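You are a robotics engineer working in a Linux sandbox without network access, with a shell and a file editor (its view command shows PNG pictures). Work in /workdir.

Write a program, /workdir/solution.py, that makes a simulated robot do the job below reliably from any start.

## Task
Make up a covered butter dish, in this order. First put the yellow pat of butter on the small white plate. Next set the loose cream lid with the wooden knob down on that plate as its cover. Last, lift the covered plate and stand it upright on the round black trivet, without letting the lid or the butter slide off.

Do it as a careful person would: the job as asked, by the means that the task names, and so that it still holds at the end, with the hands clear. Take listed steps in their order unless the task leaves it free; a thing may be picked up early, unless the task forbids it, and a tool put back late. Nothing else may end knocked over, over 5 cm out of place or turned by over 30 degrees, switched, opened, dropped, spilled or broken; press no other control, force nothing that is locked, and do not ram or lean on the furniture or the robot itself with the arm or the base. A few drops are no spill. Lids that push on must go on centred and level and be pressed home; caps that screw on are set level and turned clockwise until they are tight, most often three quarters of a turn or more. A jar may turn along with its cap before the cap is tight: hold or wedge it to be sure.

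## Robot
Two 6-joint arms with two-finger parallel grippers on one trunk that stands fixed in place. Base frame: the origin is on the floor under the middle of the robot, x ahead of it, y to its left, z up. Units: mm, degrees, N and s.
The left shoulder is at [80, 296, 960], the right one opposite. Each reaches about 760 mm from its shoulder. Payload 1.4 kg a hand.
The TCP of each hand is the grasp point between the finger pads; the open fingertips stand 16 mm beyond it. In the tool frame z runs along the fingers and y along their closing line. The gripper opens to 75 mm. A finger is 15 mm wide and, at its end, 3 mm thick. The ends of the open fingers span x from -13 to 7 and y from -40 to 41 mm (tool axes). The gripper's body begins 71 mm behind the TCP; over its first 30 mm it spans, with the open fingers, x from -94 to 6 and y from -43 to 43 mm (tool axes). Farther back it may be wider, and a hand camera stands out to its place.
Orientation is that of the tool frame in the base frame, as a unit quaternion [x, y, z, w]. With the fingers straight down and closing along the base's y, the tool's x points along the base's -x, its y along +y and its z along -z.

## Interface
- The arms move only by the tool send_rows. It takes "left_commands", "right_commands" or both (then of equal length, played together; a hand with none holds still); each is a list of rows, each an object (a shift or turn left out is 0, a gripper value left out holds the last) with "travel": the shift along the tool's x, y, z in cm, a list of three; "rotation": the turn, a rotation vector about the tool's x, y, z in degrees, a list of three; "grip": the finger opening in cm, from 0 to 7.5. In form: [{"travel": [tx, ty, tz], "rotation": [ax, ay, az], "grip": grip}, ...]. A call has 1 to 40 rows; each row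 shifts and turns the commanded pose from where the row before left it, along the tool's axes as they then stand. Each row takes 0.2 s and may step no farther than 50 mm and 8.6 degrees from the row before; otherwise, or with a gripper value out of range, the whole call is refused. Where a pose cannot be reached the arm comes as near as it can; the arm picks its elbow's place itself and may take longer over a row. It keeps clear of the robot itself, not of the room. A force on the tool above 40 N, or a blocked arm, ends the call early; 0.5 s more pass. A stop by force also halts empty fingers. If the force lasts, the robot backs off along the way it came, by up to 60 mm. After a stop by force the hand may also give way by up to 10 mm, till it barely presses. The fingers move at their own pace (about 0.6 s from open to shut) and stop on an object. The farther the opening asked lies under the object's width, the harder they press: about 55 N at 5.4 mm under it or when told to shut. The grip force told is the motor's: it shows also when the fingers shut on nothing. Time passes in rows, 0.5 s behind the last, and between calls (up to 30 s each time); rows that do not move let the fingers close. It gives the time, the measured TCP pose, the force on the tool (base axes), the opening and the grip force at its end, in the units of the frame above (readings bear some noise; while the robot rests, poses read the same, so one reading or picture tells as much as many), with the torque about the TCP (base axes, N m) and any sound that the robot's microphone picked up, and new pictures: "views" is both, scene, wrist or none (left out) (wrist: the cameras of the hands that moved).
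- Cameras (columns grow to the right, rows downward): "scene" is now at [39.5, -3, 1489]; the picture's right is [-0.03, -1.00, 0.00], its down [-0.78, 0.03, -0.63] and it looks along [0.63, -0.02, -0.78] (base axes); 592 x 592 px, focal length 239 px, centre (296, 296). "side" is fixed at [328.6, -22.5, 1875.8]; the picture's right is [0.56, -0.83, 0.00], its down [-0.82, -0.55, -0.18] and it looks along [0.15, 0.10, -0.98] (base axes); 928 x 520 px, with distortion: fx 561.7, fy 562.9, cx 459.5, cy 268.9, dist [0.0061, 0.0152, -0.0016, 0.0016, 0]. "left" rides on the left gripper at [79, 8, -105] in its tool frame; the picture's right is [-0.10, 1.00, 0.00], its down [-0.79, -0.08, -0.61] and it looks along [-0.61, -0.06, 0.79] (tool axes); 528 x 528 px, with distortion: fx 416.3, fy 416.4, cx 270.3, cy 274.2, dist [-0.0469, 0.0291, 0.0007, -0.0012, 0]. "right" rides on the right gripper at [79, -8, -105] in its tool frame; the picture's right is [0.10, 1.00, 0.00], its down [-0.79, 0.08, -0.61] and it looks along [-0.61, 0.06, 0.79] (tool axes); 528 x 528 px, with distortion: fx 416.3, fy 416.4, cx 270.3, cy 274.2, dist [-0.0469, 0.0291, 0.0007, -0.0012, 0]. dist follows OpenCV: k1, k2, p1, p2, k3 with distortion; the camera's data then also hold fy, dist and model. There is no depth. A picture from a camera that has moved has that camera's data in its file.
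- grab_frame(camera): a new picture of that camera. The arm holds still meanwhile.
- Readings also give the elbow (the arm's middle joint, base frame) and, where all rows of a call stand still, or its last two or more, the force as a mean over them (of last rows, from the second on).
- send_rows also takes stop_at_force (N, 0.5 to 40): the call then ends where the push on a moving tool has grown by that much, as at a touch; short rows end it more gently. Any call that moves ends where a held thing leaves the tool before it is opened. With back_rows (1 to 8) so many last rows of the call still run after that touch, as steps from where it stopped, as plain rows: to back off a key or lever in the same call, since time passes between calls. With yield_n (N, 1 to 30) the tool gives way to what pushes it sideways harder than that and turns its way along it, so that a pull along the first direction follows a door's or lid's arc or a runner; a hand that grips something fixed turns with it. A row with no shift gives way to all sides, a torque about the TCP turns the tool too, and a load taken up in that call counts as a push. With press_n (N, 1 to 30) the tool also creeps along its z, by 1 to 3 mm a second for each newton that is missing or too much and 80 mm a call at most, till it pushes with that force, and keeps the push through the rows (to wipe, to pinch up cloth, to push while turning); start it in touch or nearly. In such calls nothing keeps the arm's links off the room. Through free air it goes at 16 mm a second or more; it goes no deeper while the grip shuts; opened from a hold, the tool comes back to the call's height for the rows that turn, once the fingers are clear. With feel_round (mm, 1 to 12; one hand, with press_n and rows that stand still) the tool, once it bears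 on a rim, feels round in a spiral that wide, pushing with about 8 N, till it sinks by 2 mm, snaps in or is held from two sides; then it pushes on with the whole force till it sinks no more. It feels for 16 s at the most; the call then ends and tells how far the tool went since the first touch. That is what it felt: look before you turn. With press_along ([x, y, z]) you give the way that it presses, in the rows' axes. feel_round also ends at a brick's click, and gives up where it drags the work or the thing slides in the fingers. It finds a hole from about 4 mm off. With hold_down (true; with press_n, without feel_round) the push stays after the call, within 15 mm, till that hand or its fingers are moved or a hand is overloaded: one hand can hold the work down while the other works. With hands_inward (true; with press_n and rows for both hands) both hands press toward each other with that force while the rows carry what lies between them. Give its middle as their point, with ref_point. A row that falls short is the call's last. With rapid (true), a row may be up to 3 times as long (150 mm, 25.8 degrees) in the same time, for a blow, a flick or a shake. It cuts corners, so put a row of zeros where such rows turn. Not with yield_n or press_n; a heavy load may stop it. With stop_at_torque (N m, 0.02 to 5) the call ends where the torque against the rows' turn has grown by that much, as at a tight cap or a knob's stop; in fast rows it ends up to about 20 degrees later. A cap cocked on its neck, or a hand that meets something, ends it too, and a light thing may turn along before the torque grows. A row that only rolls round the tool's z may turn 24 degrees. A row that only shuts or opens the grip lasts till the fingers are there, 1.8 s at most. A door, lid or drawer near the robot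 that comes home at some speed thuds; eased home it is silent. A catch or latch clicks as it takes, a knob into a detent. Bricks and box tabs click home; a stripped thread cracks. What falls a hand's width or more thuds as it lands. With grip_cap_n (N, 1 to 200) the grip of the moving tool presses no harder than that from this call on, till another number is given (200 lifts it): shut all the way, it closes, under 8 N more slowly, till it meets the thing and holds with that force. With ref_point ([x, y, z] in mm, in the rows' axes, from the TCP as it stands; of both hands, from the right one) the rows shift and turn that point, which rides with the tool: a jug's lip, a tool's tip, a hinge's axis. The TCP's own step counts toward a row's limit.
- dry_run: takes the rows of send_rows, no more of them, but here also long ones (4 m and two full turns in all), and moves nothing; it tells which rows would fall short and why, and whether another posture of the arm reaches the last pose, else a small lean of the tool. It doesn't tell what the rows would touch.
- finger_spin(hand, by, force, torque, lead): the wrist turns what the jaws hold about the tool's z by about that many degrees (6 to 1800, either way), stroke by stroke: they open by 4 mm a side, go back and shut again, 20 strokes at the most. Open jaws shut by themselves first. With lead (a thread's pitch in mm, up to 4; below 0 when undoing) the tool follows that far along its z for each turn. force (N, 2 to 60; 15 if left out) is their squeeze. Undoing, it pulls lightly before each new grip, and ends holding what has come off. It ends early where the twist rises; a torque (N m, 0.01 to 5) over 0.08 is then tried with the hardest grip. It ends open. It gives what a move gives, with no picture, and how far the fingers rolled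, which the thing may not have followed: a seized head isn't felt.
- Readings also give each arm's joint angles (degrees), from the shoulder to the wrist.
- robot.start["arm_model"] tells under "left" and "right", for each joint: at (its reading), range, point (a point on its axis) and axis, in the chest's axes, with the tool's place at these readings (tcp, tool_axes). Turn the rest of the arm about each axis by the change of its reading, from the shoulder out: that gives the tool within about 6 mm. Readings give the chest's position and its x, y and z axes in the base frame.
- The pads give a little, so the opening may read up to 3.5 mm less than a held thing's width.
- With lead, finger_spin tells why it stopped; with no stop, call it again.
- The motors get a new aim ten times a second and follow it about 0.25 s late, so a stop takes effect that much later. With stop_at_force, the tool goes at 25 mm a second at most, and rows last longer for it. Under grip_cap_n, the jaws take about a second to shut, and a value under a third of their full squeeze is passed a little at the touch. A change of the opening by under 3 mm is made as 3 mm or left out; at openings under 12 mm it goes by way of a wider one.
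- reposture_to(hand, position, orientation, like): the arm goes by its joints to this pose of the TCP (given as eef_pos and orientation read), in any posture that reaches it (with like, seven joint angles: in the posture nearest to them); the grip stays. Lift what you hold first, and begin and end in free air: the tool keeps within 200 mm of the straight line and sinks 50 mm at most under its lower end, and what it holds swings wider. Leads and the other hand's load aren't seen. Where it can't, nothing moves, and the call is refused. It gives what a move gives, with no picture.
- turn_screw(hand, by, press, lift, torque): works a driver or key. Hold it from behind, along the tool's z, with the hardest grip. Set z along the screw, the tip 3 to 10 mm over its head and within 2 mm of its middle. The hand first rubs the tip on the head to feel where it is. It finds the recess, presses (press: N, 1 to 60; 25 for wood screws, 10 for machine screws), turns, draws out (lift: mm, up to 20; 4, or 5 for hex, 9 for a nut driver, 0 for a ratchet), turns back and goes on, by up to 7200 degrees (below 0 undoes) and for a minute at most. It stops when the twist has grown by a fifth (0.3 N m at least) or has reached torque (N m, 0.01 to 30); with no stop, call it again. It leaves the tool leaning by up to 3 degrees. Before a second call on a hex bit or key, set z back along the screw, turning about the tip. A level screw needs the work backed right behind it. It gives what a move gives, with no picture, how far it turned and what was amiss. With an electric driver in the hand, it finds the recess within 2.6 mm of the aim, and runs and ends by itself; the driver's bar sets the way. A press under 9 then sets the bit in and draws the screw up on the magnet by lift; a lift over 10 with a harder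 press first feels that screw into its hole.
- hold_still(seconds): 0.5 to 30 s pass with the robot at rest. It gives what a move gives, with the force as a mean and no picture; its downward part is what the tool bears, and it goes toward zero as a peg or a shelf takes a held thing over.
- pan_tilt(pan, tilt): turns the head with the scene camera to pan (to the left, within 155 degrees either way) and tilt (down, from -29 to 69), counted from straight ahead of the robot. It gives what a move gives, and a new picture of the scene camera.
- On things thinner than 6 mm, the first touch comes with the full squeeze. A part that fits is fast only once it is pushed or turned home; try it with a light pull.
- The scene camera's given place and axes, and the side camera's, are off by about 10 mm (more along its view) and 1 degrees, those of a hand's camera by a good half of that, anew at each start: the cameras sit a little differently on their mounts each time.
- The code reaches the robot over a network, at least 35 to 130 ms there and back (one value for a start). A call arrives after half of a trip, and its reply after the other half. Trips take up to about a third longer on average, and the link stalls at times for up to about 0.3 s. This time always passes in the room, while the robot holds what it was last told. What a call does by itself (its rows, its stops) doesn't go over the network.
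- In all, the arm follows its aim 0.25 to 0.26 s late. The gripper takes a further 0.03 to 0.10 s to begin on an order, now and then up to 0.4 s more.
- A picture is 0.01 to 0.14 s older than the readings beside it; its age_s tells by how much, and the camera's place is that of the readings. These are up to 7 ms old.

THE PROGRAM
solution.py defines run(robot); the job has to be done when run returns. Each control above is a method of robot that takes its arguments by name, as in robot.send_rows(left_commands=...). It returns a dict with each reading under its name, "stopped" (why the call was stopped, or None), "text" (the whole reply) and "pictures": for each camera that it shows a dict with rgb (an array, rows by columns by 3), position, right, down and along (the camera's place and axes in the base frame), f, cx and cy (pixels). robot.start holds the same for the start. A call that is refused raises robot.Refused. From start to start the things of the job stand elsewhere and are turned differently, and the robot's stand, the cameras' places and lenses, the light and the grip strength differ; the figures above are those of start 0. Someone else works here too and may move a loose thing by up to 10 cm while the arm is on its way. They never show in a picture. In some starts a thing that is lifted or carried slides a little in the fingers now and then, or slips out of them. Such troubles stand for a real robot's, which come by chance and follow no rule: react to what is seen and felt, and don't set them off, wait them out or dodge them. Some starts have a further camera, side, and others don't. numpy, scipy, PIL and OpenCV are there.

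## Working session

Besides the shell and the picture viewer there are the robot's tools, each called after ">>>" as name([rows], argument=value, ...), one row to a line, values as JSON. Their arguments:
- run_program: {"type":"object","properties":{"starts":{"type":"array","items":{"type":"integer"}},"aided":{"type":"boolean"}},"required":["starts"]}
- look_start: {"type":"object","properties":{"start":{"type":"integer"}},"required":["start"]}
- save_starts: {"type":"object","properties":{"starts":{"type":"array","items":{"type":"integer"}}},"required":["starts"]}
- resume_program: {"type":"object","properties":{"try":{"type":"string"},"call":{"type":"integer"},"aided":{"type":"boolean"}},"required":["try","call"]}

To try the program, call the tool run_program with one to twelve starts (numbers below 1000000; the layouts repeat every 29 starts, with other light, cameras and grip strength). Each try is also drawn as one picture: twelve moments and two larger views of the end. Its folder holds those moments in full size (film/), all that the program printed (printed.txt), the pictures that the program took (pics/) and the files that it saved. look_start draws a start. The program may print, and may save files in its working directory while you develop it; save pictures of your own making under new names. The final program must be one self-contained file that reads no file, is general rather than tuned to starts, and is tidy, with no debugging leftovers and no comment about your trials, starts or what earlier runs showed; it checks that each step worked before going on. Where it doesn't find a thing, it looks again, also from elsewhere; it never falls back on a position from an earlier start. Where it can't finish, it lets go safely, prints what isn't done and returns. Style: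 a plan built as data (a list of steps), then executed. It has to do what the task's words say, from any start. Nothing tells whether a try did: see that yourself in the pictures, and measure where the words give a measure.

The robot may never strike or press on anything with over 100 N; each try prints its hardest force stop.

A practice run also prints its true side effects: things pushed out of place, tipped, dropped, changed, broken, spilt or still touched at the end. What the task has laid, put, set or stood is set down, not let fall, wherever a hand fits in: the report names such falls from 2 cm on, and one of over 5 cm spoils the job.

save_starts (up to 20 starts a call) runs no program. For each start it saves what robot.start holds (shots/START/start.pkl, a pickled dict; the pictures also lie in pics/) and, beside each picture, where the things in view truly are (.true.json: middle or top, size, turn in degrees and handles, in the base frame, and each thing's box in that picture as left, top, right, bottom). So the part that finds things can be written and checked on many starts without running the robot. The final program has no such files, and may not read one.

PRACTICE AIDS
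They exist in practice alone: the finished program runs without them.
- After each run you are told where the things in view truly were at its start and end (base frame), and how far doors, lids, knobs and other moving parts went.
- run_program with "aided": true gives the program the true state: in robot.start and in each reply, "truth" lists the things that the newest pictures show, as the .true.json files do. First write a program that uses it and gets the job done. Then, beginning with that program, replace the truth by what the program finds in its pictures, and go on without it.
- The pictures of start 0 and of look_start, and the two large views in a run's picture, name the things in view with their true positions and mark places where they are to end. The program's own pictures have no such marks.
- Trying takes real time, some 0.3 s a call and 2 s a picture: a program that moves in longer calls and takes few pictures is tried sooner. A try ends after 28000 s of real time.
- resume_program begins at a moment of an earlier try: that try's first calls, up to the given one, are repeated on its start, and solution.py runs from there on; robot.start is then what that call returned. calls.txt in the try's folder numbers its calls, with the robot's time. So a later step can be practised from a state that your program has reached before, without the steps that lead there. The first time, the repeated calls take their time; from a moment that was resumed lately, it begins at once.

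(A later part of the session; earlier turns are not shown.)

View /workdir/pics/a.png

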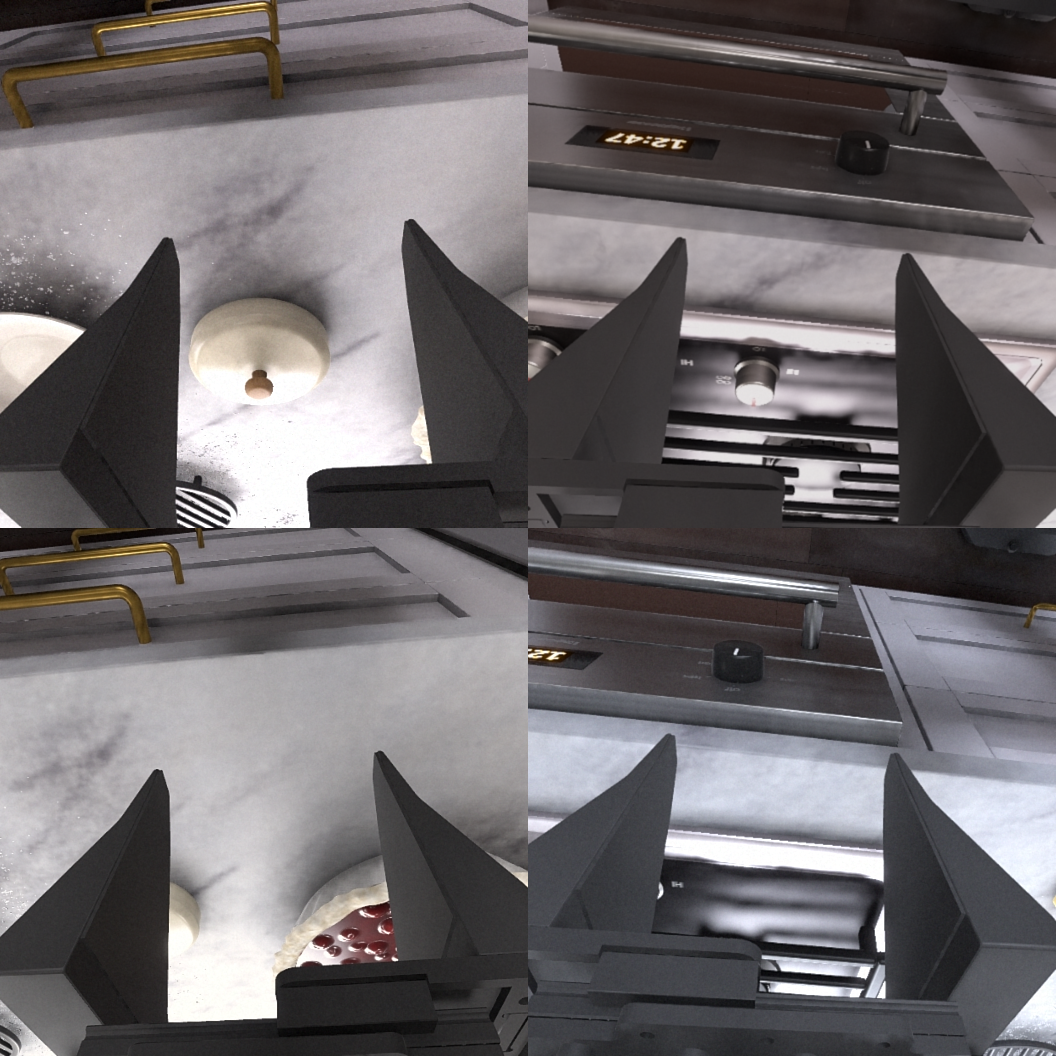

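```bash
mkdir -p /workdir/dev; cd /workdir/dev; cat > base.py <<'E'
import pickle, time
import numpy as np, cv2
from scipy.spatial.transform import Rotation as Rot
from scipy.optimize import least_squares
np.set_printoptions(precision=2, suppress=True, linewidth=160)
DOWN=np.diag([-1.,1,-1])
def rv(v): return Rot.from_rotvec(np.asarray(v,float),degrees=True).as_matrix()
def rvec(R): return Rot.from_matrix(R).as_rotvec(degrees=True)
def orient(yaw,tilt,roll=0):
    return rv([0,0,yaw])@rv([0,-tilt,0])@DOWN@rv([0,0,roll])
class Kin:
    def __init__(s,start,side):
        m=start['arm_model'][side]; keep=[0,1,3,4,5,6]
        C=np.array(start['chest axes']).T; o=np.array(start['chest position'])
        s.at=np.array(m['at'])[keep]; s.lim=np.array(m['range'])[keep]
        s.pt=np.array(m['point'])[keep]@C.T+o; s.ax=np.array(m['axis'])[keep]@C.T
        s.ax/=np.linalg.norm(s.ax,axis=1)[:,None]
        s.tcp=C@np.array(m['tcp'])+o; s.R=Rot.from_matrix(C@np.array(m['tool_axes']).T).as_matrix()
    def fk(s,q,jac=False):
        R=np.eye(3);t=np.zeros(3);P=[];A=[]
        for a,p,d in zip(s.ax,s.pt,np.radians(q-s.at)):
            P.append(R@p+t);A.append(R@a)
            Q=cv2.Rodrigues(a*d)[0]
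            t=t+R@(p-Q@p);R=R@Q
        p=R@s.tcp+t
        if jac:
            A=np.array(A);P=np.array(P)
            return p,R@s.R,np.vstack([np.cross(A,p-P).T,A.T]),P
        return p,R@s.R
    def ik(s,p,R,q=None):
        q=s.at.copy() if q is None else q.copy()
        W=np.array([1,1,1,200,200,200.])
        for i in range(60):
            pp,RR,J,_=s.fk(q,True)
            e=np.r_[p-pp,cv2.Rodrigues(R@RR.T)[0].ravel()]*W
            if np.linalg.norm(e)<0.05: break
            J=J*W[:,None]
            d=np.degrees(np.linalg.solve(J.T@J+(4+0.5*np.linalg.norm(e))*np.eye(6),J.T@e))
            d*=min(1,20/np.abs(d).max())
            q=np.clip(q+d,s.lim[:,0],s.lim[:,1]); q[2]=max(q[2],15)
        return q,np.linalg.norm(e)
class Bot:
    def __init__(s,robot):
        s.r=robot; s.last=robot.start; s.log=[]
        s.cmd={h:s.pose(h) for h in ('left','right')}
        s.kin={h:Kin(robot.start,h) for h in ('left','right')}
    def pose(s,h,rep=None):
        rep=rep or s.last
        return np.array(rep[h+'_eef_pos'],float),Rot.from_quat(rep[h+'_orientation']).as_matrix()
    def rows(s,h,p,R,step=30,ang=6,n=None):
        p0,R0=s.cmd[h]; w=rvec(R0.T@R)
        n=n or int(max(1,np.ceil(np.linalg.norm(p-p0)/step),np.ceil(np.linalg.norm(w)/ang)))
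        out=[]
        for i in range(n):
            Ri=R0@rv(w*i/n)
            out.append({'travel':(Ri.T@(p-p0)/n/10).tolist(),'rotation':(w/n).tolist()})
        return out
    def note(s,tag,rep):
        if 'left_eef_pos' in rep: s.last=rep
        s.log.append((tag,dict(rep),{h:(v[0].copy(),v[1].copy()) for h,v in s.cmd.items()}))
        return rep
    def go(s,h,p,R=None,grip=None,tag='',step=30,ang=6,n=None,wait=0,**kw):
        p=np.array(p,float); R=s.cmd[h][1] if R is None else R
        rows=s.rows(h,p,R,step,ang,n)+[{} for _ in range(wait)]
        if grip is not None: rows[0]['grip']=grip/10
        rep=s.r.send_rows(**{h+'_commands':rows},**kw)
        s.cmd[h]=(p,R); s.note(tag,rep)
        pm,Rm=s.pose(h)
        print(tag,h,'cmd',p,'err',pm-p,'rot',rvec(Rm@R.T),'F',rep[h+'_ft_force'],'T',rep[h+'_wrist_torque'],'open',rep[h+'_opening'],rep[h+'_gripper_force'],'q',rep[h+'_joint angles'],'t',rep['time_s'],rep['stopped'])
        return rep
    def snap(s,cam,tag=''):
        return s.note(tag,s.r.grab_frame(camera=cam))
    def save(s):
        pickle.dump({'start':s.r.start,'log':s.log},open('log.pkl','wb'))
def truth(rep):
    t=rep['truth']
    if isinstance(t,dict): t=t.get('things',t)
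    return {x['name']:x for x in t}
E
cat > e1.py <<'E'
def run(robot):
    b=Bot(robot)
    try:
        print(robot.start['truth'])
        for h,sg in (('left',1),('right',-1)):
            p=b.cmd[h][0].copy(); p[2]=1050
            r=b.go(h,p,tag='up')
            print(r['text']); print(list(r))
            b.go(h,[237,sg*460,1050],orient(sg*30,0),tag='park')
            b.go(h,[237,sg*460,1050],tag='zero')
            b.go(h,[237,sg*460,1050],tag='zero')
        r=b.snap('scene','scene'); print(r['text'],list(r))
        r=b.note('pt',robot.pan_tilt(pan=0,tilt=45)); print(r['text'],list(r))
        T=truth(r)
        B=np.array(T['butter pat']['centre']);P=np.array(T['side plate']['centre']);L=np.array(T['lid']['centre'])
        h='right'
        yaw=np.degrees(np.arctan2(B[1]+300,B[0]-60))
        for z,tilt,back in ((130,0,80),(100,10,40),(60,20,10)):
            b.go(h,B+rv([0,0,yaw])@[-back,0,z],orient(yaw,tilt),tag='butter',views='wrist')
        yaw=np.degrees(np.arctan2(P[1]+300,P[0]-60))
        for z,tilt,back in ((130,0,80),(100,10,40),(60,20,10)):
            b.go(h,P+rv([0,0,yaw])@[-back,0,z],orient(yaw,tilt),tag='plate',views='wrist')
        for z,tilt,back in ((80,55,130),(30,55,120),(12,55,110),(8,75,110)):
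            b.go(h,P+rv([0,0,yaw])@[-back,0,z],orient(yaw,tilt,90),tag='rim',views='both',grip=30)
        b.snap('side','side')
        b.go(h,P+rv([0,0,yaw])@[-130,0,120],orient(yaw,55,90),tag='rim')
        b.go(h,[237,-460,1050],orient(-30,0),tag='park')
        h='left'
        yaw=np.degrees(np.arctan2(L[1]-300,L[0]-60))
        for z,tilt,back in ((130,0,80),(100,10,40),(60,20,10),(40,45,30)):
            b.go(h,L+rv([0,0,yaw])@[-back,0,z],orient(yaw,tilt),tag='lid',views='wrist')
        b.snap('side','side')
        for g in (50,25,0):
            b.go(h,b.cmd[h][0],grip=g,tag='grip',views='wrist')
    finally:
        b.save()
E
cat base.py e1.py > ../solution.py
```

```text
(no output)
```

>>> run_program(starts=[0], aided=true)

```text
start 0: the program ran to its end; ended at 37 s after 31 calls; force stops 0; side effects: none; picture: runs/002_start0/film.png
truly, at the start (base frame, mm): butter pat middle [548.0, -188.0, 921.0]; butter plate top [430.0, -11.0, 916.0], turned -93.0 degrees; lid middle [454.0, 220.0, 932.0], turned -90.0 degrees; side plate middle [430.0, -11.0, 920.0], turned -93.0 degrees; trivet top [765.0, 25.0, 928.0], turned 69.0 degrees; oven mode dial middle [324.0, -462.0, 817.0], turned to 0.0 degrees (shut 0.0, open 270.0); cherry pie middle [499.0, 470.0, 939.0], turned -90.0 degrees; baking unit top drawer middle [581.0, 140.0, 744.0], slid to 0.0 (shut 0.0, open 420.0); front left hob knob middle [488.0, -528.0, 924.0], turned to 0.0 degrees (shut 0.0, open 180.0); back left hob knob middle [488.0, -618.0, 924.0], turned to 0.0 degrees (shut 0.0, open 180.0)
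truly, at the end (base frame, mm): butter pat middle [548.0, -188.0, 921.0]; butter plate top [430.0, -11.0, 916.0], turned -93.0 degrees; lid middle [454.0, 220.0, 932.0], turned -90.0 degrees; side plate middle [430.0, -11.0, 920.0], turned -93.0 degrees; trivet top [765.0, 25.0, 928.0], turned 69.0 degrees; cherry pie middle [499.0, 470.0, 939.0], turned -90.0 degrees; white pie dish middle [499.0, 470.0, 932.0], turned -90.0 degrees; oven mode dial middle [324.0, -462.0, 817.0], turned to 0.0 degrees (shut 0.0, open 270.0); front left hob knob middle [488.0, -528.0, 924.0], turned to 0.0 degrees (shut 0.0, open 180.0); baking unit top drawer middle [581.0, 140.0, 744.0], slid to 0.0 (shut 0.0, open 420.0); flour bowl middle [744.0, 430.0, 944.0], turned -90.0 degrees; pastry strip middle [400.0, 797.0, 916.0]; egg wash ramekin middle [704.0, 575.0, 933.0], turned -90.0 degrees; pastry strip middle [447.0, 796.0, 916.0]; pastry strip middle [491.0, 800.0, 916.0]
truly, parts that move: oven mode dial turns from 0 (shut) to 270 (open) degrees: 0 at the start, 0 to 0 on the way, 0 at the end; baking unit top drawer slides from 0 (shut) to 420 (open) mm: 0 at the start, 0 to 0 on the way, 0 at the end; front left hob knob turns from 0 (shut) to 180 (open) degrees: 0 at the start, 0 to 0 on the way, 0 at the end; back left hob knob turns from 0 (shut) to 180 (open) degrees: 0 at the start, 0 to 0 on the way, 0 at the end; back right hob knob turns from 0 (shut) to 180 (open) degrees: 0 at the start, 0 to 0 on the way, 0 at the end; front right hob knob turns from 0 (shut) to 180 (open) degrees: 0 at the start, 0 to 0 on the way, 0 at the end
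0 q [26.9, -70.7, 0.0, 158.3, 37.0, 102.2, 98.2] t 23.7 None
rim right cmd [335.43 -84.87 950.  ] err [ -74.63 -108.93  -19.  ] rot [  0.07  -0.43 -26.59] F [0.3, 3.6, 2.4] T [-0.04, 0.09, -0.14] open 30.4 0.1 q [25.6, -70.1, 0.0, 169.7, 25.9, 101.7, 98.1] t 25.0 None
rim right cmd [343.31 -78.71 932.  ] err [ -73.01 -113.99  -18.7 ] rot [  0.28  -0.59 -26.7 ] F [-3.6, 1.5, 3.2] T [-0.06, 0.08, -0.08] open 30.4 0.0 q [23.9, -65.3, 0.0, 173.8, 16.5, 100.4, 97.2] t 25.8 None
rim right cmd [343.31 -78.71 928.  ] err [ -73.71 -113.49  -16.4 ] rot [ -7.89  17.45 -26.37] F [0.2, 0.6, 2.3] T [0.0, 0.02, -0.02] open 30.4 0.0 q [24.1, -65.9, 0.0, 174.5, 16.1, 100.4, 97.3] t 26.5 None
rim right cmd [ 327.55  -91.02 1040.  ] err [-44.45 -98.48 -21.7 ] rot [ -8.94  18.06 -26.33] F [-2.8, 0.6, -4.0] T [-0.02, -0.03, -0.09] open 30.4 0.0 q [19.8, -38.2, 0.0, 130.9, 52.6, 95.2, 96.5] t 28.0 None
park right cmd [ 237. -460. 1050.] err [-28.  172.3   5.3] rot [ 10.66 -13.31 -40.46] F [-0.8, 2.4, -3.5] T [-0.08, -0.04, -0.07] open 30.4 0.0 q [-20.5, -32.2, 0.0, 111.7, 87.3, 79.6, 51.4] t 29.5 None
lid left cmd [ 375.6   235.92 1062.  ] err [-89.7  141.08 -26.8 ] rot [-0.17 -0.56 25.73] F [-3.4, -0.1, -2.8] T [0.01, -0.03, -0.06] open 75.0 0.1 q [-18.3, 2.9, 0.0, 89.0, 87.6, 89.8, -3.9] t 30.9 None
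lid left cmd [ 414.8   227.96 1032.  ] err [-89.4  161.34 -25.1 ] rot [ 0.34  0.13 26.27] F [5.1, 2.3, 2.2] T [0.04, 0.08, -0.05] open 75.0 0.1 q [-18.2, 2.5, 0.0, 95.0, 72.6, 89.7, -3.4] t 31.9 None
lid left cmd [444.2  221.99 992.  ] err [-87.7  176.11 -25.  ] rot [ 0.39 -0.03 26.49] F [3.1, 1.3, 2.6] T [0.02, 0.12, 0.0] open 75.0 0.1 q [-18.2, -0.1, 0.0, 107.5, 52.6, 89.3, -3.2] t 32.8 None
lid left cmd [424.6  225.97 972.  ] err [-86.8  164.63 -25.8 ] rot [ 0.19  0.03 26.36] F [3.5, 0.4, 1.9] T [-0.02, 0.09, 0.01] open 75.0 0.0 q [-19.3, -25.5, 0.0, 140.9, 19.6, 87.1, -3.2] t 34.4 None
grip left cmd [424.6  225.97 972.  ] err [-86.5  164.73 -25.3 ] rot [ 0.28 -0.09 26.4 ] F [3.1, -0.2, 1.5] T [0.0, 0.02, 0.01] open 50.0 0.0 q [-19.2, -25.5, 0.0, 140.9, 19.6, 87.1, -3.3] t 35.4 None
grip left cmd [424.6  225.97 972.  ] err [-87.9  163.83 -26.5 ] rot [ 0.31 -0.2  26.29] F [1.9, 0.0, 2.0] T [0.02, 0.09, -0.01] open 25.1 0.1 q [-19.1, -25.9, 0.0, 141.4, 19.4, 87.1, -3.3] t 36.4 None
grip left cmd [424.6  225.97 972.  ] err [-87.4  164.13 -26.1 ] rot [ 0.3  -0.35 26.29] F [1.2, -0.8, 1.3] T [0.01, 0.04, 0.02] open 0.0 42.3 q [-19.2, -25.9, 0.0, 141.4, 19.2, 87.1, -3.3] t 37.4 None
```

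```bash
cd /workdir/runs/002_start0; ls . pics film; tail -n +2 printed.txt | cut -c1-420 | head -90; cat calls.txt | head -8 | cut -c1-400
```

```text
.:
calls.txt
film
film.png
log.pkl
pics
printed.txt
solution.py

film:
00_0s.png
01_5s.png
02_11s.png
03_11s.png
04_12s.png
05_18s.png
06_25s.png
07_26s.png
08_27s.png
09_32s.png
10_37s.png
11_37s.png

pics:
000_left.json
000_left.png
000_right.json
000_right.png
000_scene.json
000_scene.png
000_side.json
000_side.png
011_scene.json
011_scene.png
012_scene.json
012_scene.png
013_right.json
013_right.png
014_right.json
014_right.png
015_right.json
015_right.png
016_right.json
016_right.png
018_right.json
018_right.png
019_right.json
019_right.png
020_right.json
020_right.png
020_scene.json
020_scene.png
021_right.json
021_right.png
021_scene.json
021_scene.png
022_right.json
022_right.png
022_scene.json
022_scene.png
023_right.json
023_right.png
023_scene.json
023_scene.png
024_side.json
024_side.png
027_left.json
027_left.png
028_left.json
028_left.png
030_left.json
030_left.png
031_left.json
031_left.png
032_side.json
032_side.png
033_left.json
033_left.png
034_left.json
034_left.png
035_left.json
035_left.png
up left cmd [ 298.1  244.1 1050. ] err [ -3.4   0.1 -17.5] rot [-0.   -0.   -0.11] F [-1.5, 1.0, -3.7] T [-0.03, -0.06, -0.03] open 75.0 0.0 q [11.1, 3.7, 0.0, 88.8, 87.5, 89.5, 11.0] t 1.8 None
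time_s: 1.8
left_eef_pos: [294.7, 244.2, 1032.5]
left_orientation: [0.001, 1.0, -0.004, -0.001]
left_ft_force: [-1.5, 1.0, -3.7]
left_wrist_torque: [-0.03, -0.06, -0.03]
left_opening: 75.0
left_gripper_force: 0.0
left_joint angles: [11.1, 3.7, 0.0, 88.8, 87.5, 89.5, 11.0]
left_elbow: [96.0, 292.9, 1223.0]
left hand out of reach, approached as far as the arm can: row 6 (row 6: joint 4 at its end (1 is at the shoulder); short by 16.0 mm and 0.0 degrees)
right_eef_pos: [296.5, -247.0, 884.4]
right_orientation: [0.001, 1.0, -0.003, -0.005]
right_ft_force: [0.6, 0.8, -0.1]
right_wrist_torque: [0.02, 0.0, 0.01]
right_opening: 75.0
right_gripper_force: 0.0
right_joint angles: [10.9, 7.7, 0.0, 118.8, 54.1, 90.2, 10.9]
right_elbow: [113.9, -290.0, 1222.0]
left joints allow a turn about the tool's z of: [120.0, -100.0]
chest position: [0.1, 0.0, 960.1]
chest axes: [[1.0, 0.0, 0.0], [0.0, 1.0, 0.0], [0.0, 0.0, 1.0]]
head pan, tilt: [-2.0, 51.1]
['stopped', 'text', 'time_s', 'left_eef_pos', 'left_orientation', 'left_ft_force', 'left_wrist_torque', 'left_opening', 'left_gripper_force', 'left_joint angles', 'left_elbow', 'left hand out of reach, approached as far as the arm can', 'right_eef_pos', 'right_orientation', 'right_ft_force', 'right_wrist_torque', 'right_opening', 'right_gripper_force', 'right_joint angles', 'right_elbow', "left joints allow a turn ab
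park left cmd [ 237.  460. 1050.] err [ -1.3  -3.6 -15.9] rot [ 0.17 -0.19  0.02] F [-1.0, -2.2, -1.5] T [0.02, -0.05, 0.12] open 75.0 0.0 q [-39.8, 2.3, 0.0, 89.9, 87.6, 90.0, -9.9] t 4.0 None
zero left cmd [ 237.  460. 1050.] err [ -0.9  -3.5 -16.2] rot [ 0.14 -0.08  0.02] F [-2.1, -2.9, -3.2] T [-0.01, -0.04, 0.02] open 75.0 0.1 q [-39.8, 2.3, 0.0, 89.9, 87.6, 90.0, -9.9] t 4.7 None
zero left cmd [ 237.  460. 1050.] err [ -0.9  -3.5 -16.2] rot [ 0.14 -0.08  0.02] F [-2.2, -3.5, -2.9] T [0.02, -0.03, 0.05] open 75.0 0.2 q [-39.8, 2.3, 0.0, 89.9, 87.6, 90.0, -9.9] t 5.5 None
up right cmd [ 296.4 -246.8 1050. ] err [ -2.7  -0.5 -19.7] rot [-0.   -0.   -0.11] F [-2.9, -0.9, -3.5] T [0.0, -0.08, 0.02] open 75.0 0.1 q [10.9, 3.8, 0.0, 89.2, 87.6, 90.2, 10.9] t 7.3 None
time_s: 7.3
left_eef_pos: [236.1, 456.5, 1033.8]
left_orientation: [-0.259, 0.966, 0.001, 0.001]
left_ft_force: [-1.6, -1.5, -2.6]
left_wrist_torque: [0.03, -0.02, 0.03]
left_opening: 75.0
left_gripper_force: 0.1
left_joint angles: [-39.8, 2.3, 0.0, 89.9, 87.6, 90.0, -9.8]
left_elbow: [83.9, 320.2, 1224.1]
right_eef_pos: [293.7, -247.3, 1030.3]
right_orientation: [0.001, 1.0, -0.003, -0.005]
right_ft_force: [-2.9, -0.9, -3.5]
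right_wrist_torque: [0.0, -0.08, 0.02]
right_opening: 75.0
right_gripper_force: 0.1
right_joint angles: [10.9, 3.8, 0.0, 89.2, 87.6, 90.2, 10.9]
right_elbow: [97.0, -293.1, 1223.1]
right hand out of reach, approached as far as the arm can: row 6 (row 6: joint 4 at its end (1 is at the shoulder); short by 18.0 mm and 0.0 degrees)
right joints allow a turn about the tool's z of: [90.0, -120.0]
chest position: [0.1, 0.0, 960.1]
chest axes: [[1.0, 0.0, 0.0], [0.0, 1.0, 0.0], [0.0, 0.0, 1.0]]
head pan, tilt: [-2.0, 51.1]
['stopped', 'text', 'time_s', 'left_eef_pos', 'left_orientation', 'left_ft_force', 'left_wrist_torque', 'left_opening', 'left_gripper_force', 'left_joint angles', 'left_elbow', 'right_eef_pos', 'right_orientation', 'right_ft_force', 'right_wrist_torque', 'right_opening', 'right_gripper_force', 'right_joint angles', 'right_elbow', 'right hand out of reach, approached as far as the arm can', "right joints allow a turn 
park right cmd [ 237. -460. 1050.] err [ -3.1   0.6 -20.3] rot [-0.19  0.17 -0.13] F [-3.9, 3.8, -3.9] T [-0.07, 0.01, -0.05] open 75.0 0.0 q [-40.5, 2.4, 0.0, 90.8, 86.7, 90.2, -10.3] t 9.4 None
zero right cmd [ 237. -460. 1050.] err [ -3.1   0.5 -20.3] rot [-0.19  0.17 -0.13] F [-2.0, 2.5, -2.8] T [-0.02, 0.01, -0.04] open 75.0 0.1 q [-40.5, 2.4, 0.0, 90.8, 86.7, 90.2, -10.2] t 10.2 None
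zero right cmd [ 237. -460. 1050.] err [ -3.1   0.5 -20.3] rot [-0.19  0.17 -0.13] F [-2.4, 3.6, -2.9] T [-0.04, 0.01, -0.06] open 75.0 0.1 q [-40.5, 2.4, 0.0, 90.8, 86.7, 90.2, -10.2] t 10.9 None
taken ['stopped', 'text', 'taken', 'truth', 'pictures']
time_s: 12.1
left_eef_pos: [236.1, 456.5, 1033.8]
left_orientation: [-0.259, 0.966, 0.001, 0.001]
left_ft_force: [-2.3, -2.7, -2.1]
left_wrist_torque: [-0.02, 0.01, 0.02]
left_opening: 75.0
left_gripper_force: 0.0
left_joint angles: [-39.8, 2.3, 0.0, 89.9, 87.6, 90.0, -9.9]
left_elbow: [83.9, 320.2, 1224.1]
right_eef_pos: [233.9, -459.5, 1029.7]
right_orientation: [0.26, 0.966, -0.002, -0.001]
right_ft_force: [-3.8, 2.1, -2.4]
right_wrist_torque: [-0.05, 0.04, -0.06]
right_opening: 75.0
right_gripper_force: 0.0
right_joint angles: [-40.5, 2.4, 0.0, 90.8, 86.7, 90.2, -10.2]
right_elbow: [83.9, -320.0, 1223.9]
chest position: [0.1, 0.0, 960.1]
chest axes: [[1.0, 0.0, 0.0], [0.0, 1.0, 0.0], [0.0, 0.0, 1.0]]
head pan, tilt: [-0.1, 44.9] ['stopped', 'text', 'time_s', 'left_eef_pos', 'left_orientation', 'left_ft_force', 'left_wrist_torque', 'left_opening', 'left_gripper_force', 'left_joint angles', 'left_elbow', 'right_eef_pos', 'right_orientation', 'right_ft_force', 'right_wrist_torque', 'right_opening', 'right_gripper_force', 'right_joint angles', 'right_elbow', 'chest position', 'chest axes', 'head pan, tilt', 'truth', 
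butter right cmd [ 470.03 -205.9  1051.  ] err [-144.03 -155.4   -20.  ] rot [  0.15  -0.33 -25.9 ] F [-4.2, 1.3, -3.5] T [0.0, -0.03, 0.1] open 75.0 0.1 q [-13.0, 10.6, 0.0, 81.3, 87.8, 89.9, -0.1] t 13.7 None
butter right cmd [ 509.01 -196.95 1021.  ] err [-141.71 -173.35  -21.9 ] rot [  0.01   0.06 -26.3 ] F [5.0, -1.7, 2.4] T [0.03, 0.08, 0.06] open 75.0 0.0 q [-13.0, 10.1, 0.0, 88.3, 71.7, 90.0, 0.4] t 14.7 None
butter right cmd [ 538.25 -190.24  981.  ] err [-142.55 -187.86  -21.4 ] rot [  0.12   0.06 -26.2 ] F [7.2, -1.3, 2.7] T [-0.01, 0.11, -0.01] open 75.0 0.0 q [-13.1, 7.2, 0.0, 101.4, 51.5, 90.0, 0.2] t 15.8 None
plate right cmd [ 366.95  -60.24 1050.  ] err [ -67.35 -126.16  -21.7 ] rot [  0.01  -0.73 -26.06] F [-5.1, -3.5, -4.6] T [0.03, -0.05, 0.0] open 75.0 0.1 q [23.7, 8.3, 0.0, 84.5, 86.6, 90.5, 11.8] t 18.0 None
plate right cmd [ 398.48  -35.62 1020.  ] err [ -59.48 -138.88  -22.9 ] rot [ -0.2    0.26 -26.25] F [4.9, 2.0, 2.7] T [0.04, 0.11, 0.0] open 75.0 0.2 q [23.7, 8.2, 0.0, 91.0, 71.4, 92.1, 11.8] t 19.0 None
plate right cmd [422.12 -17.16 980.  ] err [ -54.72 -151.74  -21.5 ] rot [  0.12   0.26 -26.53] F [5.4, 2.6, 2.1] T [0.04, 0.1, -0.03] open 75.0 0.0 q [23.6, 5.2, 0.0, 103.9, 51.5, 93.9, 11.5] t 20.0 None
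rim right cmd [ 327.55  -91.02 1000.  ] err [ -75.75 -103.38  -16.7 ] rot [  0.5   -1.17 -25.68] F [2.6, -2.9, 3.0] T [-0.05, -0.04, 0.12] open 30.4 0.0 q [26.9, -70.7, 0.0, 158.3, 37.0, 102.2, 98.2] t 23.7 None
rim right cmd [335.43 -84.87 950.  ] err [ -74.63 -108.93  -19.  ] rot [  0.07  -0.43 -26.59] F [0.3, 3.6, 2.4] T [-0.04, 0.09, -0.14] open 30.4 0.1 q [25.6, -70.1, 0.0, 169.7, 25.9, 101.7, 98.1] t 25.0 None
rim right cmd [343.31 -78.71 932.  ] err [ -73.01 -113.99  -18.7 ] rot [  0.28  -0.59 -26.7 ] F [-3.6, 1.5, 3.2] T [-0.06, 0.08, -0.08] open 30.4 0.0 q [23.9, -65.3, 0.0, 173.8, 16.5, 100.4, 97.2] t 25.8 None
rim right cmd [343.31 -78.71 928.  ] err [ -73.71 -113.49  -16.4 ] rot [ -7.89  17.45 -26.37] F [0.2, 0.6, 2.3] T [0.0, 0.02, -0.02] open 30.4 0.0 q [24.1, -65.9, 0.0, 174.5, 16.1, 100.4, 97.3] t 26.5 None
rim right cmd [ 327.55  -91.02 1040.  ] err [-44.45 -98.48 -21.7 ] rot [ -8.94  18.06 -26.33] F [-2.8, 0.6, -4.0] T [-0.02, -0.03, -0.09] open 30.4 0.0 q [19.8, -38.2, 0.0, 130.9, 52.6, 95.2, 96.5] t 28.0 None
park right cmd [ 237. -460. 1050.] err [-28.  172.3   5.3] rot [ 10.66 -13.31 -40.46] F [-0.8, 2.4, -3.5] T [-0.08, -0.04, -0.07] open 30.4 0.0 q [-20.5, -32.2, 0.0, 111.7, 87.3, 79.6, 51.4] t 29.5 None
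lid left cmd [ 375.6   235.92 1062.  ] err [-89.7  141.08 -26.8 ] rot [-0.17 -0.56 25.73] F [-3.4, -0.1, -2.8] T [0.01, -0.03, -0.06] open 75.0 0.1 q [-18.3, 2.9, 0.0, 89.0, 87.6, 89.8, -3.9] t 30.9 None
lid left cmd [ 414.8   227.96 1032.  ] err [-89.4  161.34 -25.1 ] rot [ 0.34  0.13 26.27] F [5.1, 2.3, 2.2] T [0.04, 0.08, -0.05] open 75.0 0.1 q [-18.2, 2.5, 0.0, 95.0, 72.6, 89.7, -3.4] t 31.9 None
lid left cmd [444.2  221.99 992.  ] err [-87.7  176.11 -25.  ] rot [ 0.39 -0.03 26.49] F [3.1, 1.3, 2.6] T [0.02, 0.12, 0.0] open 75.0 0.1 q [-18.2, -0.1, 0.0, 107.5, 52.6, 89.3, -3.2] t 32.8 None
1 1.8 s send_rows
2 4.0 s send_rows
3 4.7 s send_rows
4 5.5 s send_rows
5 7.3 s send_rows
6 9.4 s send_rows
7 10.2 s send_rows
8 10.9 s send_rows
```

```bash
cd /workdir/runs/002_start0; python3 -c "
import pickle
L=pickle.load(open('log.pkl','rb'))
for tag,r,c in L['log']:
    for k in r:
        if 'reach' in k or 'allow' in k: print(tag,k,':',r[k])
r=[r for t,r,c in L['log'] if t=='scene'][0]
print(r['taken'], r['truth'][:2] if isinstance(r['truth'],list) else r['truth'])
" | cut -c1-250
cd /workdir/dev; cat > mont.py <<'E'
import sys,cv2,numpy as np
def mont(files,out,cols=3,size=500):
    ims=[]
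    for f in files:
        im=cv2.imread(f) if isinstance(f,str) else f
        s=size/max(im.shape[:2]); im=cv2.resize(im,None,fx=s,fy=s,interpolation=cv2.INTER_AREA if s<1 else cv2.INTER_CUBIC)
        c=np.zeros((size,size,3),np.uint8); c[:im.shape[0],:im.shape[1]]=im[:size,:size]
        if isinstance(f,str): cv2.putText(c,f.split('/')[-1][:-4],(4,16),0,0.5,(0,255,255),1)
        ims.append(c)
    while len(ims)%cols: ims.append(np.zeros_like(ims[0]))
    cv2.imwrite(out,np.vstack([np.hstack(ims[i:i+cols]) for i in range(0,len(ims),cols)]))
if __name__=='__main__':
    mont(sys.argv[3:],'/workdir/pics/m.png',int(sys.argv[1]),int(sys.argv[2]))
E
P=../runs/002_start0/pics; python3 mont.py 3 520 $P/012_scene.png $P/022_scene.png $P/024_side.png $P/019_right.png $P/034_left.png $P/035_left.png
```

```text
up left hand out of reach, approached as far as the arm can : row 6 (row 6: joint 4 at its end (1 is at the shoulder); short by 16.0 mm and 0.0 degrees)
up left joints allow a turn about the tool's z of : [120.0, -100.0]
park left joints allow a turn about the tool's z of : [90.0, -110.0]
zero left joints allow a turn about the tool's z of : [90.0, -110.0]
zero left joints allow a turn about the tool's z of : [90.0, -110.0]
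up right hand out of reach, approached as far as the arm can : row 6 (row 6: joint 4 at its end (1 is at the shoulder); short by 18.0 mm and 0.0 degrees)
up right joints allow a turn about the tool's z of : [90.0, -120.0]
park right joints allow a turn about the tool's z of : [140.0, -110.0]
zero right joints allow a turn about the tool's z of : [140.0, -110.0]
zero right joints allow a turn about the tool's z of : [140.0, -110.0]
butter right hand out of reach, approached as far as the arm can : row 5 (row 5: joint 4 at its end (1 is at the shoulder); short by 10.0 mm and 1.0 degrees)
butter right joints allow a turn about the tool's z of : [120.0, -120.0]
butter right joints allow a turn about the tool's z of : [120.0, -120.0]
butter right joints allow a turn about the tool's z of : [120.0, -120.0]
plate right joints allow a turn about the tool's z of : [110.0, -140.0]
plate right joints allow a turn about the tool's z of : [110.0, -130.0]
plate right joints allow a turn about the tool's z of : [110.0, -130.0]
rim right joints allow a turn about the tool's z of : [10.0, -80.0]
rim right joints allow a turn about the tool's z of : [10.0, -240.0]
rim right joints allow a turn about the tool's z of : [0.0, -230.0]
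rim right hand out of reach, approached as far as the arm can : row 1 (row 1: joint 3 at its end (1 is at the shoulder); short by 1.0 mm and 4.0 degrees)
rim right joints allow a turn about the tool's z of : [0.0, -230.0]
rim right joints allow a turn about the tool's z of : [20.0, -230.0]
park right hand out of reach, approached as far as the arm can : row 5 (row 5: joint 4 at its end (1 is at the shoulder); short by 16.0 mm and 2.0 degrees)
park right joints allow a turn about the tool's z of : [0.0, -170.0]
lid left hand out of reach, approached as far as the arm can : row 4 (row 4: joint 4 at its end (1 is at the shoulder); short by 20.0 mm and 3.0 degrees)
lid left joints allow a turn about the tool's z of : [100.0, -110.0]
lid left joints allow a turn about the tool's z of : [120.0, -130.0]
lid left joints allow a turn about the tool's z of : [120.0, -130.0]
lid left joints allow a turn about the tool's z of : [120.0, -130.0]
grip left joints allow a turn about the tool's z of : [120.0, -130.0]
grip left joints allow a turn about the tool's z of : [120.0, -130.0]
grip left joints allow a turn about the tool's z of : [120.0, -130.0]
 [{'name': 'butter pat', 'centre': [548.0, -188.0, 921.0], 'corners': [[570.0, -205.0, 916.0], [568.0, -169.0, 926.0], [526.0, -170.0, 914.0], [528.0, -207.0, 927.0]], 'top_z': 932.0}, {'name': 'butter plate', 'top': [430.0, -11.0, 916.0], 'size': [9
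```

View /workdir/pics/m.png

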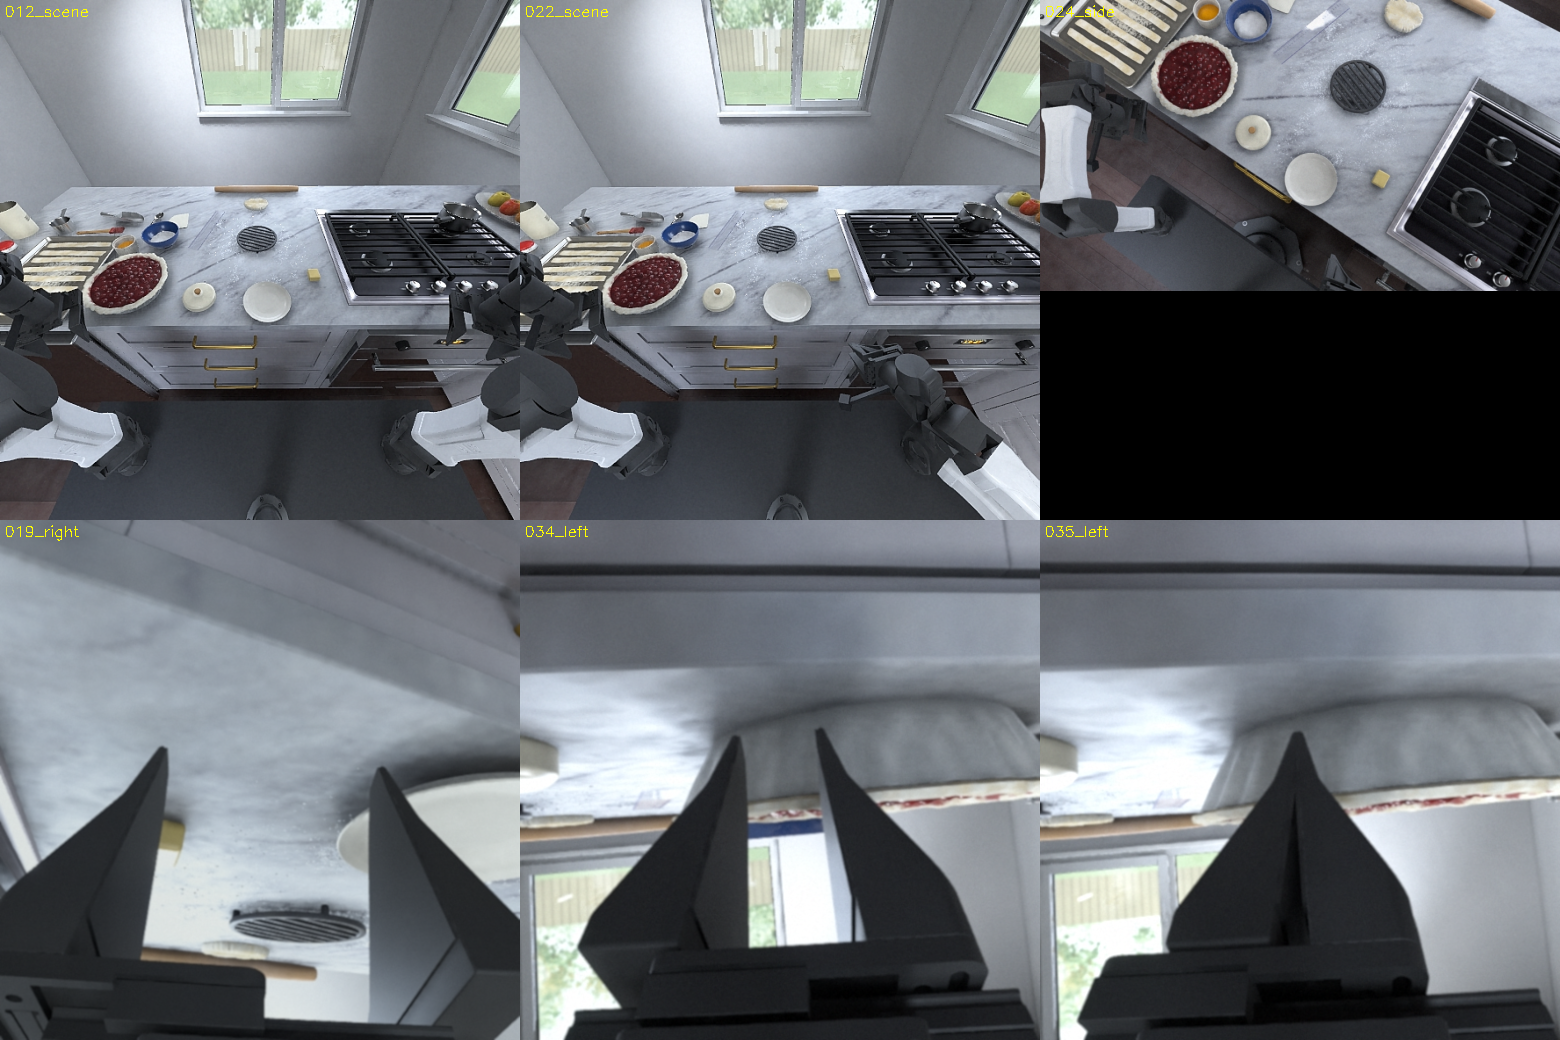

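```bash
cd /workdir/dev; python3 - <<'E'
import re
s=open('base.py').read()
i=s.index('class Bot:')
s=s[:i]+'''class Bot:
    def __init__(s,robot):
        s.r=robot; s.last=robot.start; s.log=[]
        s.kin={h:Kin(robot.start,h) for h in ('left','right')}
        s.base={h:s.kin[h].pt[0]*[1,1,0] for h in s.kin}
    def pose(s,h,rep=None):
        rep=rep or s.last
        return np.array(rep[h+'_eef_pos'],float),Rot.from_quat(rep[h+'_orientation']).as_matrix()
    def q(s,h): return np.array(s.last[h+'_joint angles'])[[0,1,3,4,5,6]]
    def az(s,h,p): d=p-s.base[h]; return np.degrees(np.arctan2(d[1],d[0]))
    def path(s,h,p,R,step,ang,n=None):
        p0,R0=s.pose(h); w=rvec(R0.T@R)
        n=n or int(max(1,np.ceil(np.linalg.norm(p-p0)/step),np.ceil(np.linalg.norm(w)/ang)))
        P=[(p0+(p-p0)*i/n,R0@rv(w*i/n)) for i in range(n+1)]
        q=s.q(h); ok=True
        for a,B in P[1:]:
            q,e=s.kin[h].ik(a,B,q)
            if e>1: ok=False
        if ok: return P
        q0=s.q(h); q1,e=s.kin[h].ik(p,R,q0)
        print('joint path',q1,e)
        while True:
            P=[s.kin[h].fk(q0+(q1-q0)*i/n) for i in range(n+1)]
            if all(np.linalg.norm(a[0]-b[0])<step*1.2 and np.linalg.norm(rvec(a[1].T@b[1]))<ang*1.2 for a,b in zip(P,P[1:])): return P
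            n+=1
    def note(s,tag,rep):
        if 'left_eef_pos' in rep: s.last=rep
        s.log.append((tag,dict(rep)))
        return rep
    def go(s,h,p=None,R=None,grip=None,tag='',step=30,ang=6,n=None,wait=0,**kw):
        if p is None: 
            rows=[{}]; p,R=s.pose(h)
        else:
            p=np.array(p,float); R=s.pose(h)[1] if R is None else R
            P=s.path(h,p,R,step,ang,n)
            rows=[{'travel':(a[1].T@(b[0]-a[0])/10).tolist(),'rotation':rvec(a[1].T@b[1]).tolist()} for a,b in zip(P,P[1:])]
        rows+=[{} for _ in range(wait)]
        if grip is not None: rows[0]['grip']=grip/10
        while len(rows)>40:
            s.note(tag,s.r.send_rows(**{h+'_commands':rows[:40]})); rows=rows[40:]
        rep=s.r.send_rows(**{h+'_commands':rows},**kw)
        s.note(tag,rep)
        pm,Rm=s.pose(h)
        print(len(s.log),tag,h,'cmd',p.round(),'err',(pm-p).round(1),'rot',rvec(Rm@R.T).round(1),'F',rep[h+'_ft_force'],'T',rep[h+'_wrist_torque'],'open',rep[h+'_opening'],rep[h+'_gripper_force'],'q',s.q(h).round(),'t',rep['time_s'],rep['stopped'],[v for k,v in rep.items() if 'reach' in k])
        return rep
    def snap(s,cam,tag=''):
        return s.note(tag,s.r.grab_frame(camera=cam))
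    def save(s):
        pickle.dump({'start':s.r.start,'log':s.log},open('log.pkl','wb'))
    def park(s,h):
        sg=1 if h=='left' else -1
        p,R=s.pose(h)
        if p[2]<1000: s.go(h,[p[0],p[1],1010],R,tag='up')
        s.go(h,[237,sg*460,1030],orient(sg*40,10),tag='park')
def truth(rep):
    t=rep['truth']
    if isinstance(t,dict): t=t.get('things',t)
    return {x['name']:x for x in t}
'''
open('base.py','w').write(s)
E
cat > e2.py <<'E'
def run(robot):
    b=Bot(robot)
    try:
        T=truth(robot.start)
        B=np.array(T['butter pat']['centre']);P=np.array(T['side plate']['centre']);L=np.array(T['lid']['centre'])
        for h in ('left','right'): b.park(h)
        h='right'
        yaw=b.az(h,B)
        for z,tilt,back in ((100,0,100),(100,10,40),(60,20,10)):
            b.go(h,B+rv([0,0,yaw])@[-back,0,z],orient(yaw,tilt),tag='butter',views='wrist')
        yaw=b.az(h,P)
        for z,tilt,back in ((110,0,80),(100,10,40),(60,20,10)):
            b.go(h,P+rv([0,0,yaw])@[-back,0,z],orient(yaw,tilt),tag='plate',views='wrist')
        b.go(h,P+[-130,-60,60],orient(20,45),tag='plate',views='wrist')
        for z in (20,0):
            b.go(h,P+[-110,-40,z],orient(20,52),tag='plateside',views='wrist')
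        b.go(h,P+[-130,-60,60],orient(20,45),tag='plate')
        h='left'
        yaw=b.az(h,L)
        for z,tilt,back in ((90,0,80),(90,10,40),(60,20,10),(50,45,60)):
            b.go(h,L+rv([0,0,yaw])@[-back,0,z],orient(yaw,tilt),tag='lid',views='wrist')
        b.go(h,L+rv([0,0,yaw])@[-100,0,10],orient(yaw,52),tag='lidside',views='wrist')
        b.go(h,L+rv([0,0,yaw])@[-100,0,80],orient(yaw,45),tag='lid')
        b.go('right',[380,-40,1020],orient(0,25),tag='pose',grip=30)
        b.go('left',[380,130,1030],orient(-90,45),tag='pose',views='both',grip=75)
        b.go('right',[400,-40,1020],orient(40,55,90),tag='pose')
        b.snap('left')
        b.go('right',[400,-40,1020],orient(40,55,-90),tag='pose')
        b.snap('left')
        b.snap('side')
    finally:
        b.save()
E
cat base.py e2.py > ../solution.py
```

```text
(no output)
```

>>> run_program(starts=[0], aided=true)

```text
start 0: the program ran to its end; ended at 46 s after 27 calls; force stops 0; side effects: none; picture: runs/003_start0/film.png
truly, at the start (base frame, mm): butter pat middle [548.0, -188.0, 921.0]; butter plate top [430.0, -11.0, 916.0], turned -93.0 degrees; lid middle [454.0, 220.0, 932.0], turned -90.0 degrees; side plate middle [430.0, -11.0, 920.0], turned -93.0 degrees; trivet top [765.0, 25.0, 928.0], turned 69.0 degrees; oven mode dial middle [324.0, -462.0, 817.0], turned to 0.0 degrees (shut 0.0, open 270.0); cherry pie middle [499.0, 470.0, 939.0], turned -90.0 degrees; baking unit top drawer middle [581.0, 140.0, 744.0], slid to 0.0 (shut 0.0, open 420.0); front left hob knob middle [488.0, -528.0, 924.0], turned to 0.0 degrees (shut 0.0, open 180.0); back left hob knob middle [488.0, -618.0, 924.0], turned to 0.0 degrees (shut 0.0, open 180.0)
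truly, at the end (base frame, mm): butter pat middle [548.0, -188.0, 921.0]; butter plate top [430.0, -11.0, 916.0], turned -93.0 degrees; lid middle [454.0, 220.0, 932.0], turned -90.0 degrees; side plate middle [430.0, -11.0, 920.0], turned -93.0 degrees; trivet top [765.0, 25.0, 928.0], turned 69.0 degrees; baking unit top drawer middle [581.0, 140.0, 744.0], slid to 0.0 (shut 0.0, open 420.0); cherry pie middle [499.0, 470.0, 939.0], turned -90.0 degrees; white pie dish middle [499.0, 470.0, 932.0], turned -90.0 degrees; trivet middle [765.0, 25.0, 919.0], turned 69.0 degrees
truly, parts that move: oven mode dial turns from 0 (shut) to 270 (open) degrees: 0 at the start, 0 to 0 on the way, 0 at the end; baking unit top drawer slides from 0 (shut) to 420 (open) mm: 0 at the start, 0 to 0 on the way, 0 at the end; front left hob knob turns from 0 (shut) to 180 (open) degrees: 0 at the start, 0 to 0 on the way, 0 at the end; back left hob knob turns from 0 (shut) to 180 (open) degrees: 0 at the start, 0 to 0 on the way, 0 at the end; back right hob knob turns from 0 (shut) to 180 (open) degrees: 0 at the start, 0 to 0 on the way, 0 at the end; front right hob knob turns from 0 (shut) to 180 (open) degrees: 0 at the start, 0 to 0 on the way, 0 at the end

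12 plateside right cmd [320. -51. 940.] err [-1.   0.2  3.1] rot [ 0.8  0.1 -0.7] F [-0.1, 0.2, 2.5] T [0.0, 0.12, 0.03] open 75.0 0.0 q [ 53.  -9. 134.   8. 116.  23.] t 20.6 None []
13 plateside right cmd [320. -51. 920.] err [-0.3 -1.6 -1. ] rot [-0.3 -0.3  0.1] F [-2.0, -2.1, 1.3] T [-0.04, 0.11, 0.0] open 75.0 0.0 q [ 53.  -7. 138.   1. 115.  21.] t 21.4 None []
14 plate right cmd [300. -71. 980.] err [ 1.3 -3.1 -7.3] rot [-1.   0.2  0.2] F [-0.3, 0.4, -1.4] T [0.02, -0.03, -0.11] open 75.0 0.1 q [ 51. -13. 126.  28. 112.  23.] t 22.6 None []
joint path [11.48 22.39 68.03 88.   90.    0.  ] 8.699343088996951
15 lid left cmd [ 376.  236. 1022.] err [7.2 3.2 1.8] rot [-0.5 -2.6 -0.4] F [-8.2, 2.1, -5.0] T [-0.1, -0.07, 0.02] open 75.0 0.0 q [11. 21. 69. 87. 90. -1.] t 25.0 None []
16 lid left cmd [ 415.  228. 1022.] err [-1.1  1.4  0.6] rot [0.  0.4 0.1] F [-0.7, 0.4, -0.8] T [-0.01, 0.02, -0.01] open 75.0 0.2 q [11. 22. 67. 81. 90. -0.] t 26.0 None []
17 lid left cmd [444. 222. 992.] err [ 1.6 -1.4 -5.3] rot [ 0.2  0.7 -0. ] F [8.3, -0.7, 3.1] T [-0.01, 0.07, -0.06] open 75.0 0.0 q [12. 19. 81. 61. 90.  0.] t 27.2 None []
18 lid left cmd [395. 232. 982.] err [ 1.5 -1.7  4.4] rot [-0.1 -0.4  0.2] F [4.8, -0.1, 3.2] T [-0.02, 0.13, -0.11] open 75.0 0.1 q [ 12. -15. 125.  24.  90.   0.] t 28.7 None []
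19 lidside left cmd [356. 240. 942.] err [ 0.3 -0.5 -0.3] rot [-0.   0.2  0.1] F [4.1, -2.7, 2.2] T [-0.02, 0.15, 0.06] open 75.0 0.1 q [ 12. -28. 147.   8.  90.   0.] t 30.0 None []
20 lid left cmd [ 356.  240. 1012.] err [-3.1  0.3 -3.7] rot [ 0.  -0.7 -0.2] F [-3.3, 0.8, -4.9] T [-0.12, -0.07, 0.03] open 75.0 0.0 q [ 12. -26. 127.  33.  90.  -0.] t 31.2 None []
21 pose right cmd [ 380.  -40. 1020.] err [-1.7  0.3  7.1] rot [ 0.4 -0.7  0.2] F [-5.4, -5.1, -4.3] T [0.0, -0.09, 0.04] open 30.4 0.0 q [ 42.  21.  69.  70. 106.  39.] t 32.8 None []
22 pose left cmd [ 380.  130. 1030.] err [0.9 2.8 1.4] rot [ 0.6 -0.3  0.6] F [-4.5, 1.1, -2.6] T [0.07, -0.03, 0.06] open 75.0 0.1 q [ 14.   9.  88.  69.  48. -69.] t 36.1 None []
23 pose right cmd [ 400.  -40. 1020.] err [ 1.  2. -4.] rot [-0.2  0.9 -0.2] F [2.9, 2.9, 0.6] T [-0.1, 0.05, -0.05] open 30.4 0.0 q [ 28.  -5. 124.   8.  80.  83.] t 39.1 None []
joint path [ 38.94 -11.39 155.53 -19.59  89.22 118.  ] 540.7312630726683
25 pose right cmd [ 400.  -40. 1020.] err [-76.2   3.6 -83.2] rot [-95.4 -80.3  86.2] F [3.8, 0.5, 1.0] T [-0.07, 0.08, 0.06] open 30.4 0.0 q [ 38. -11. 155. -20.  89. 117.] t 45.9 None []
```

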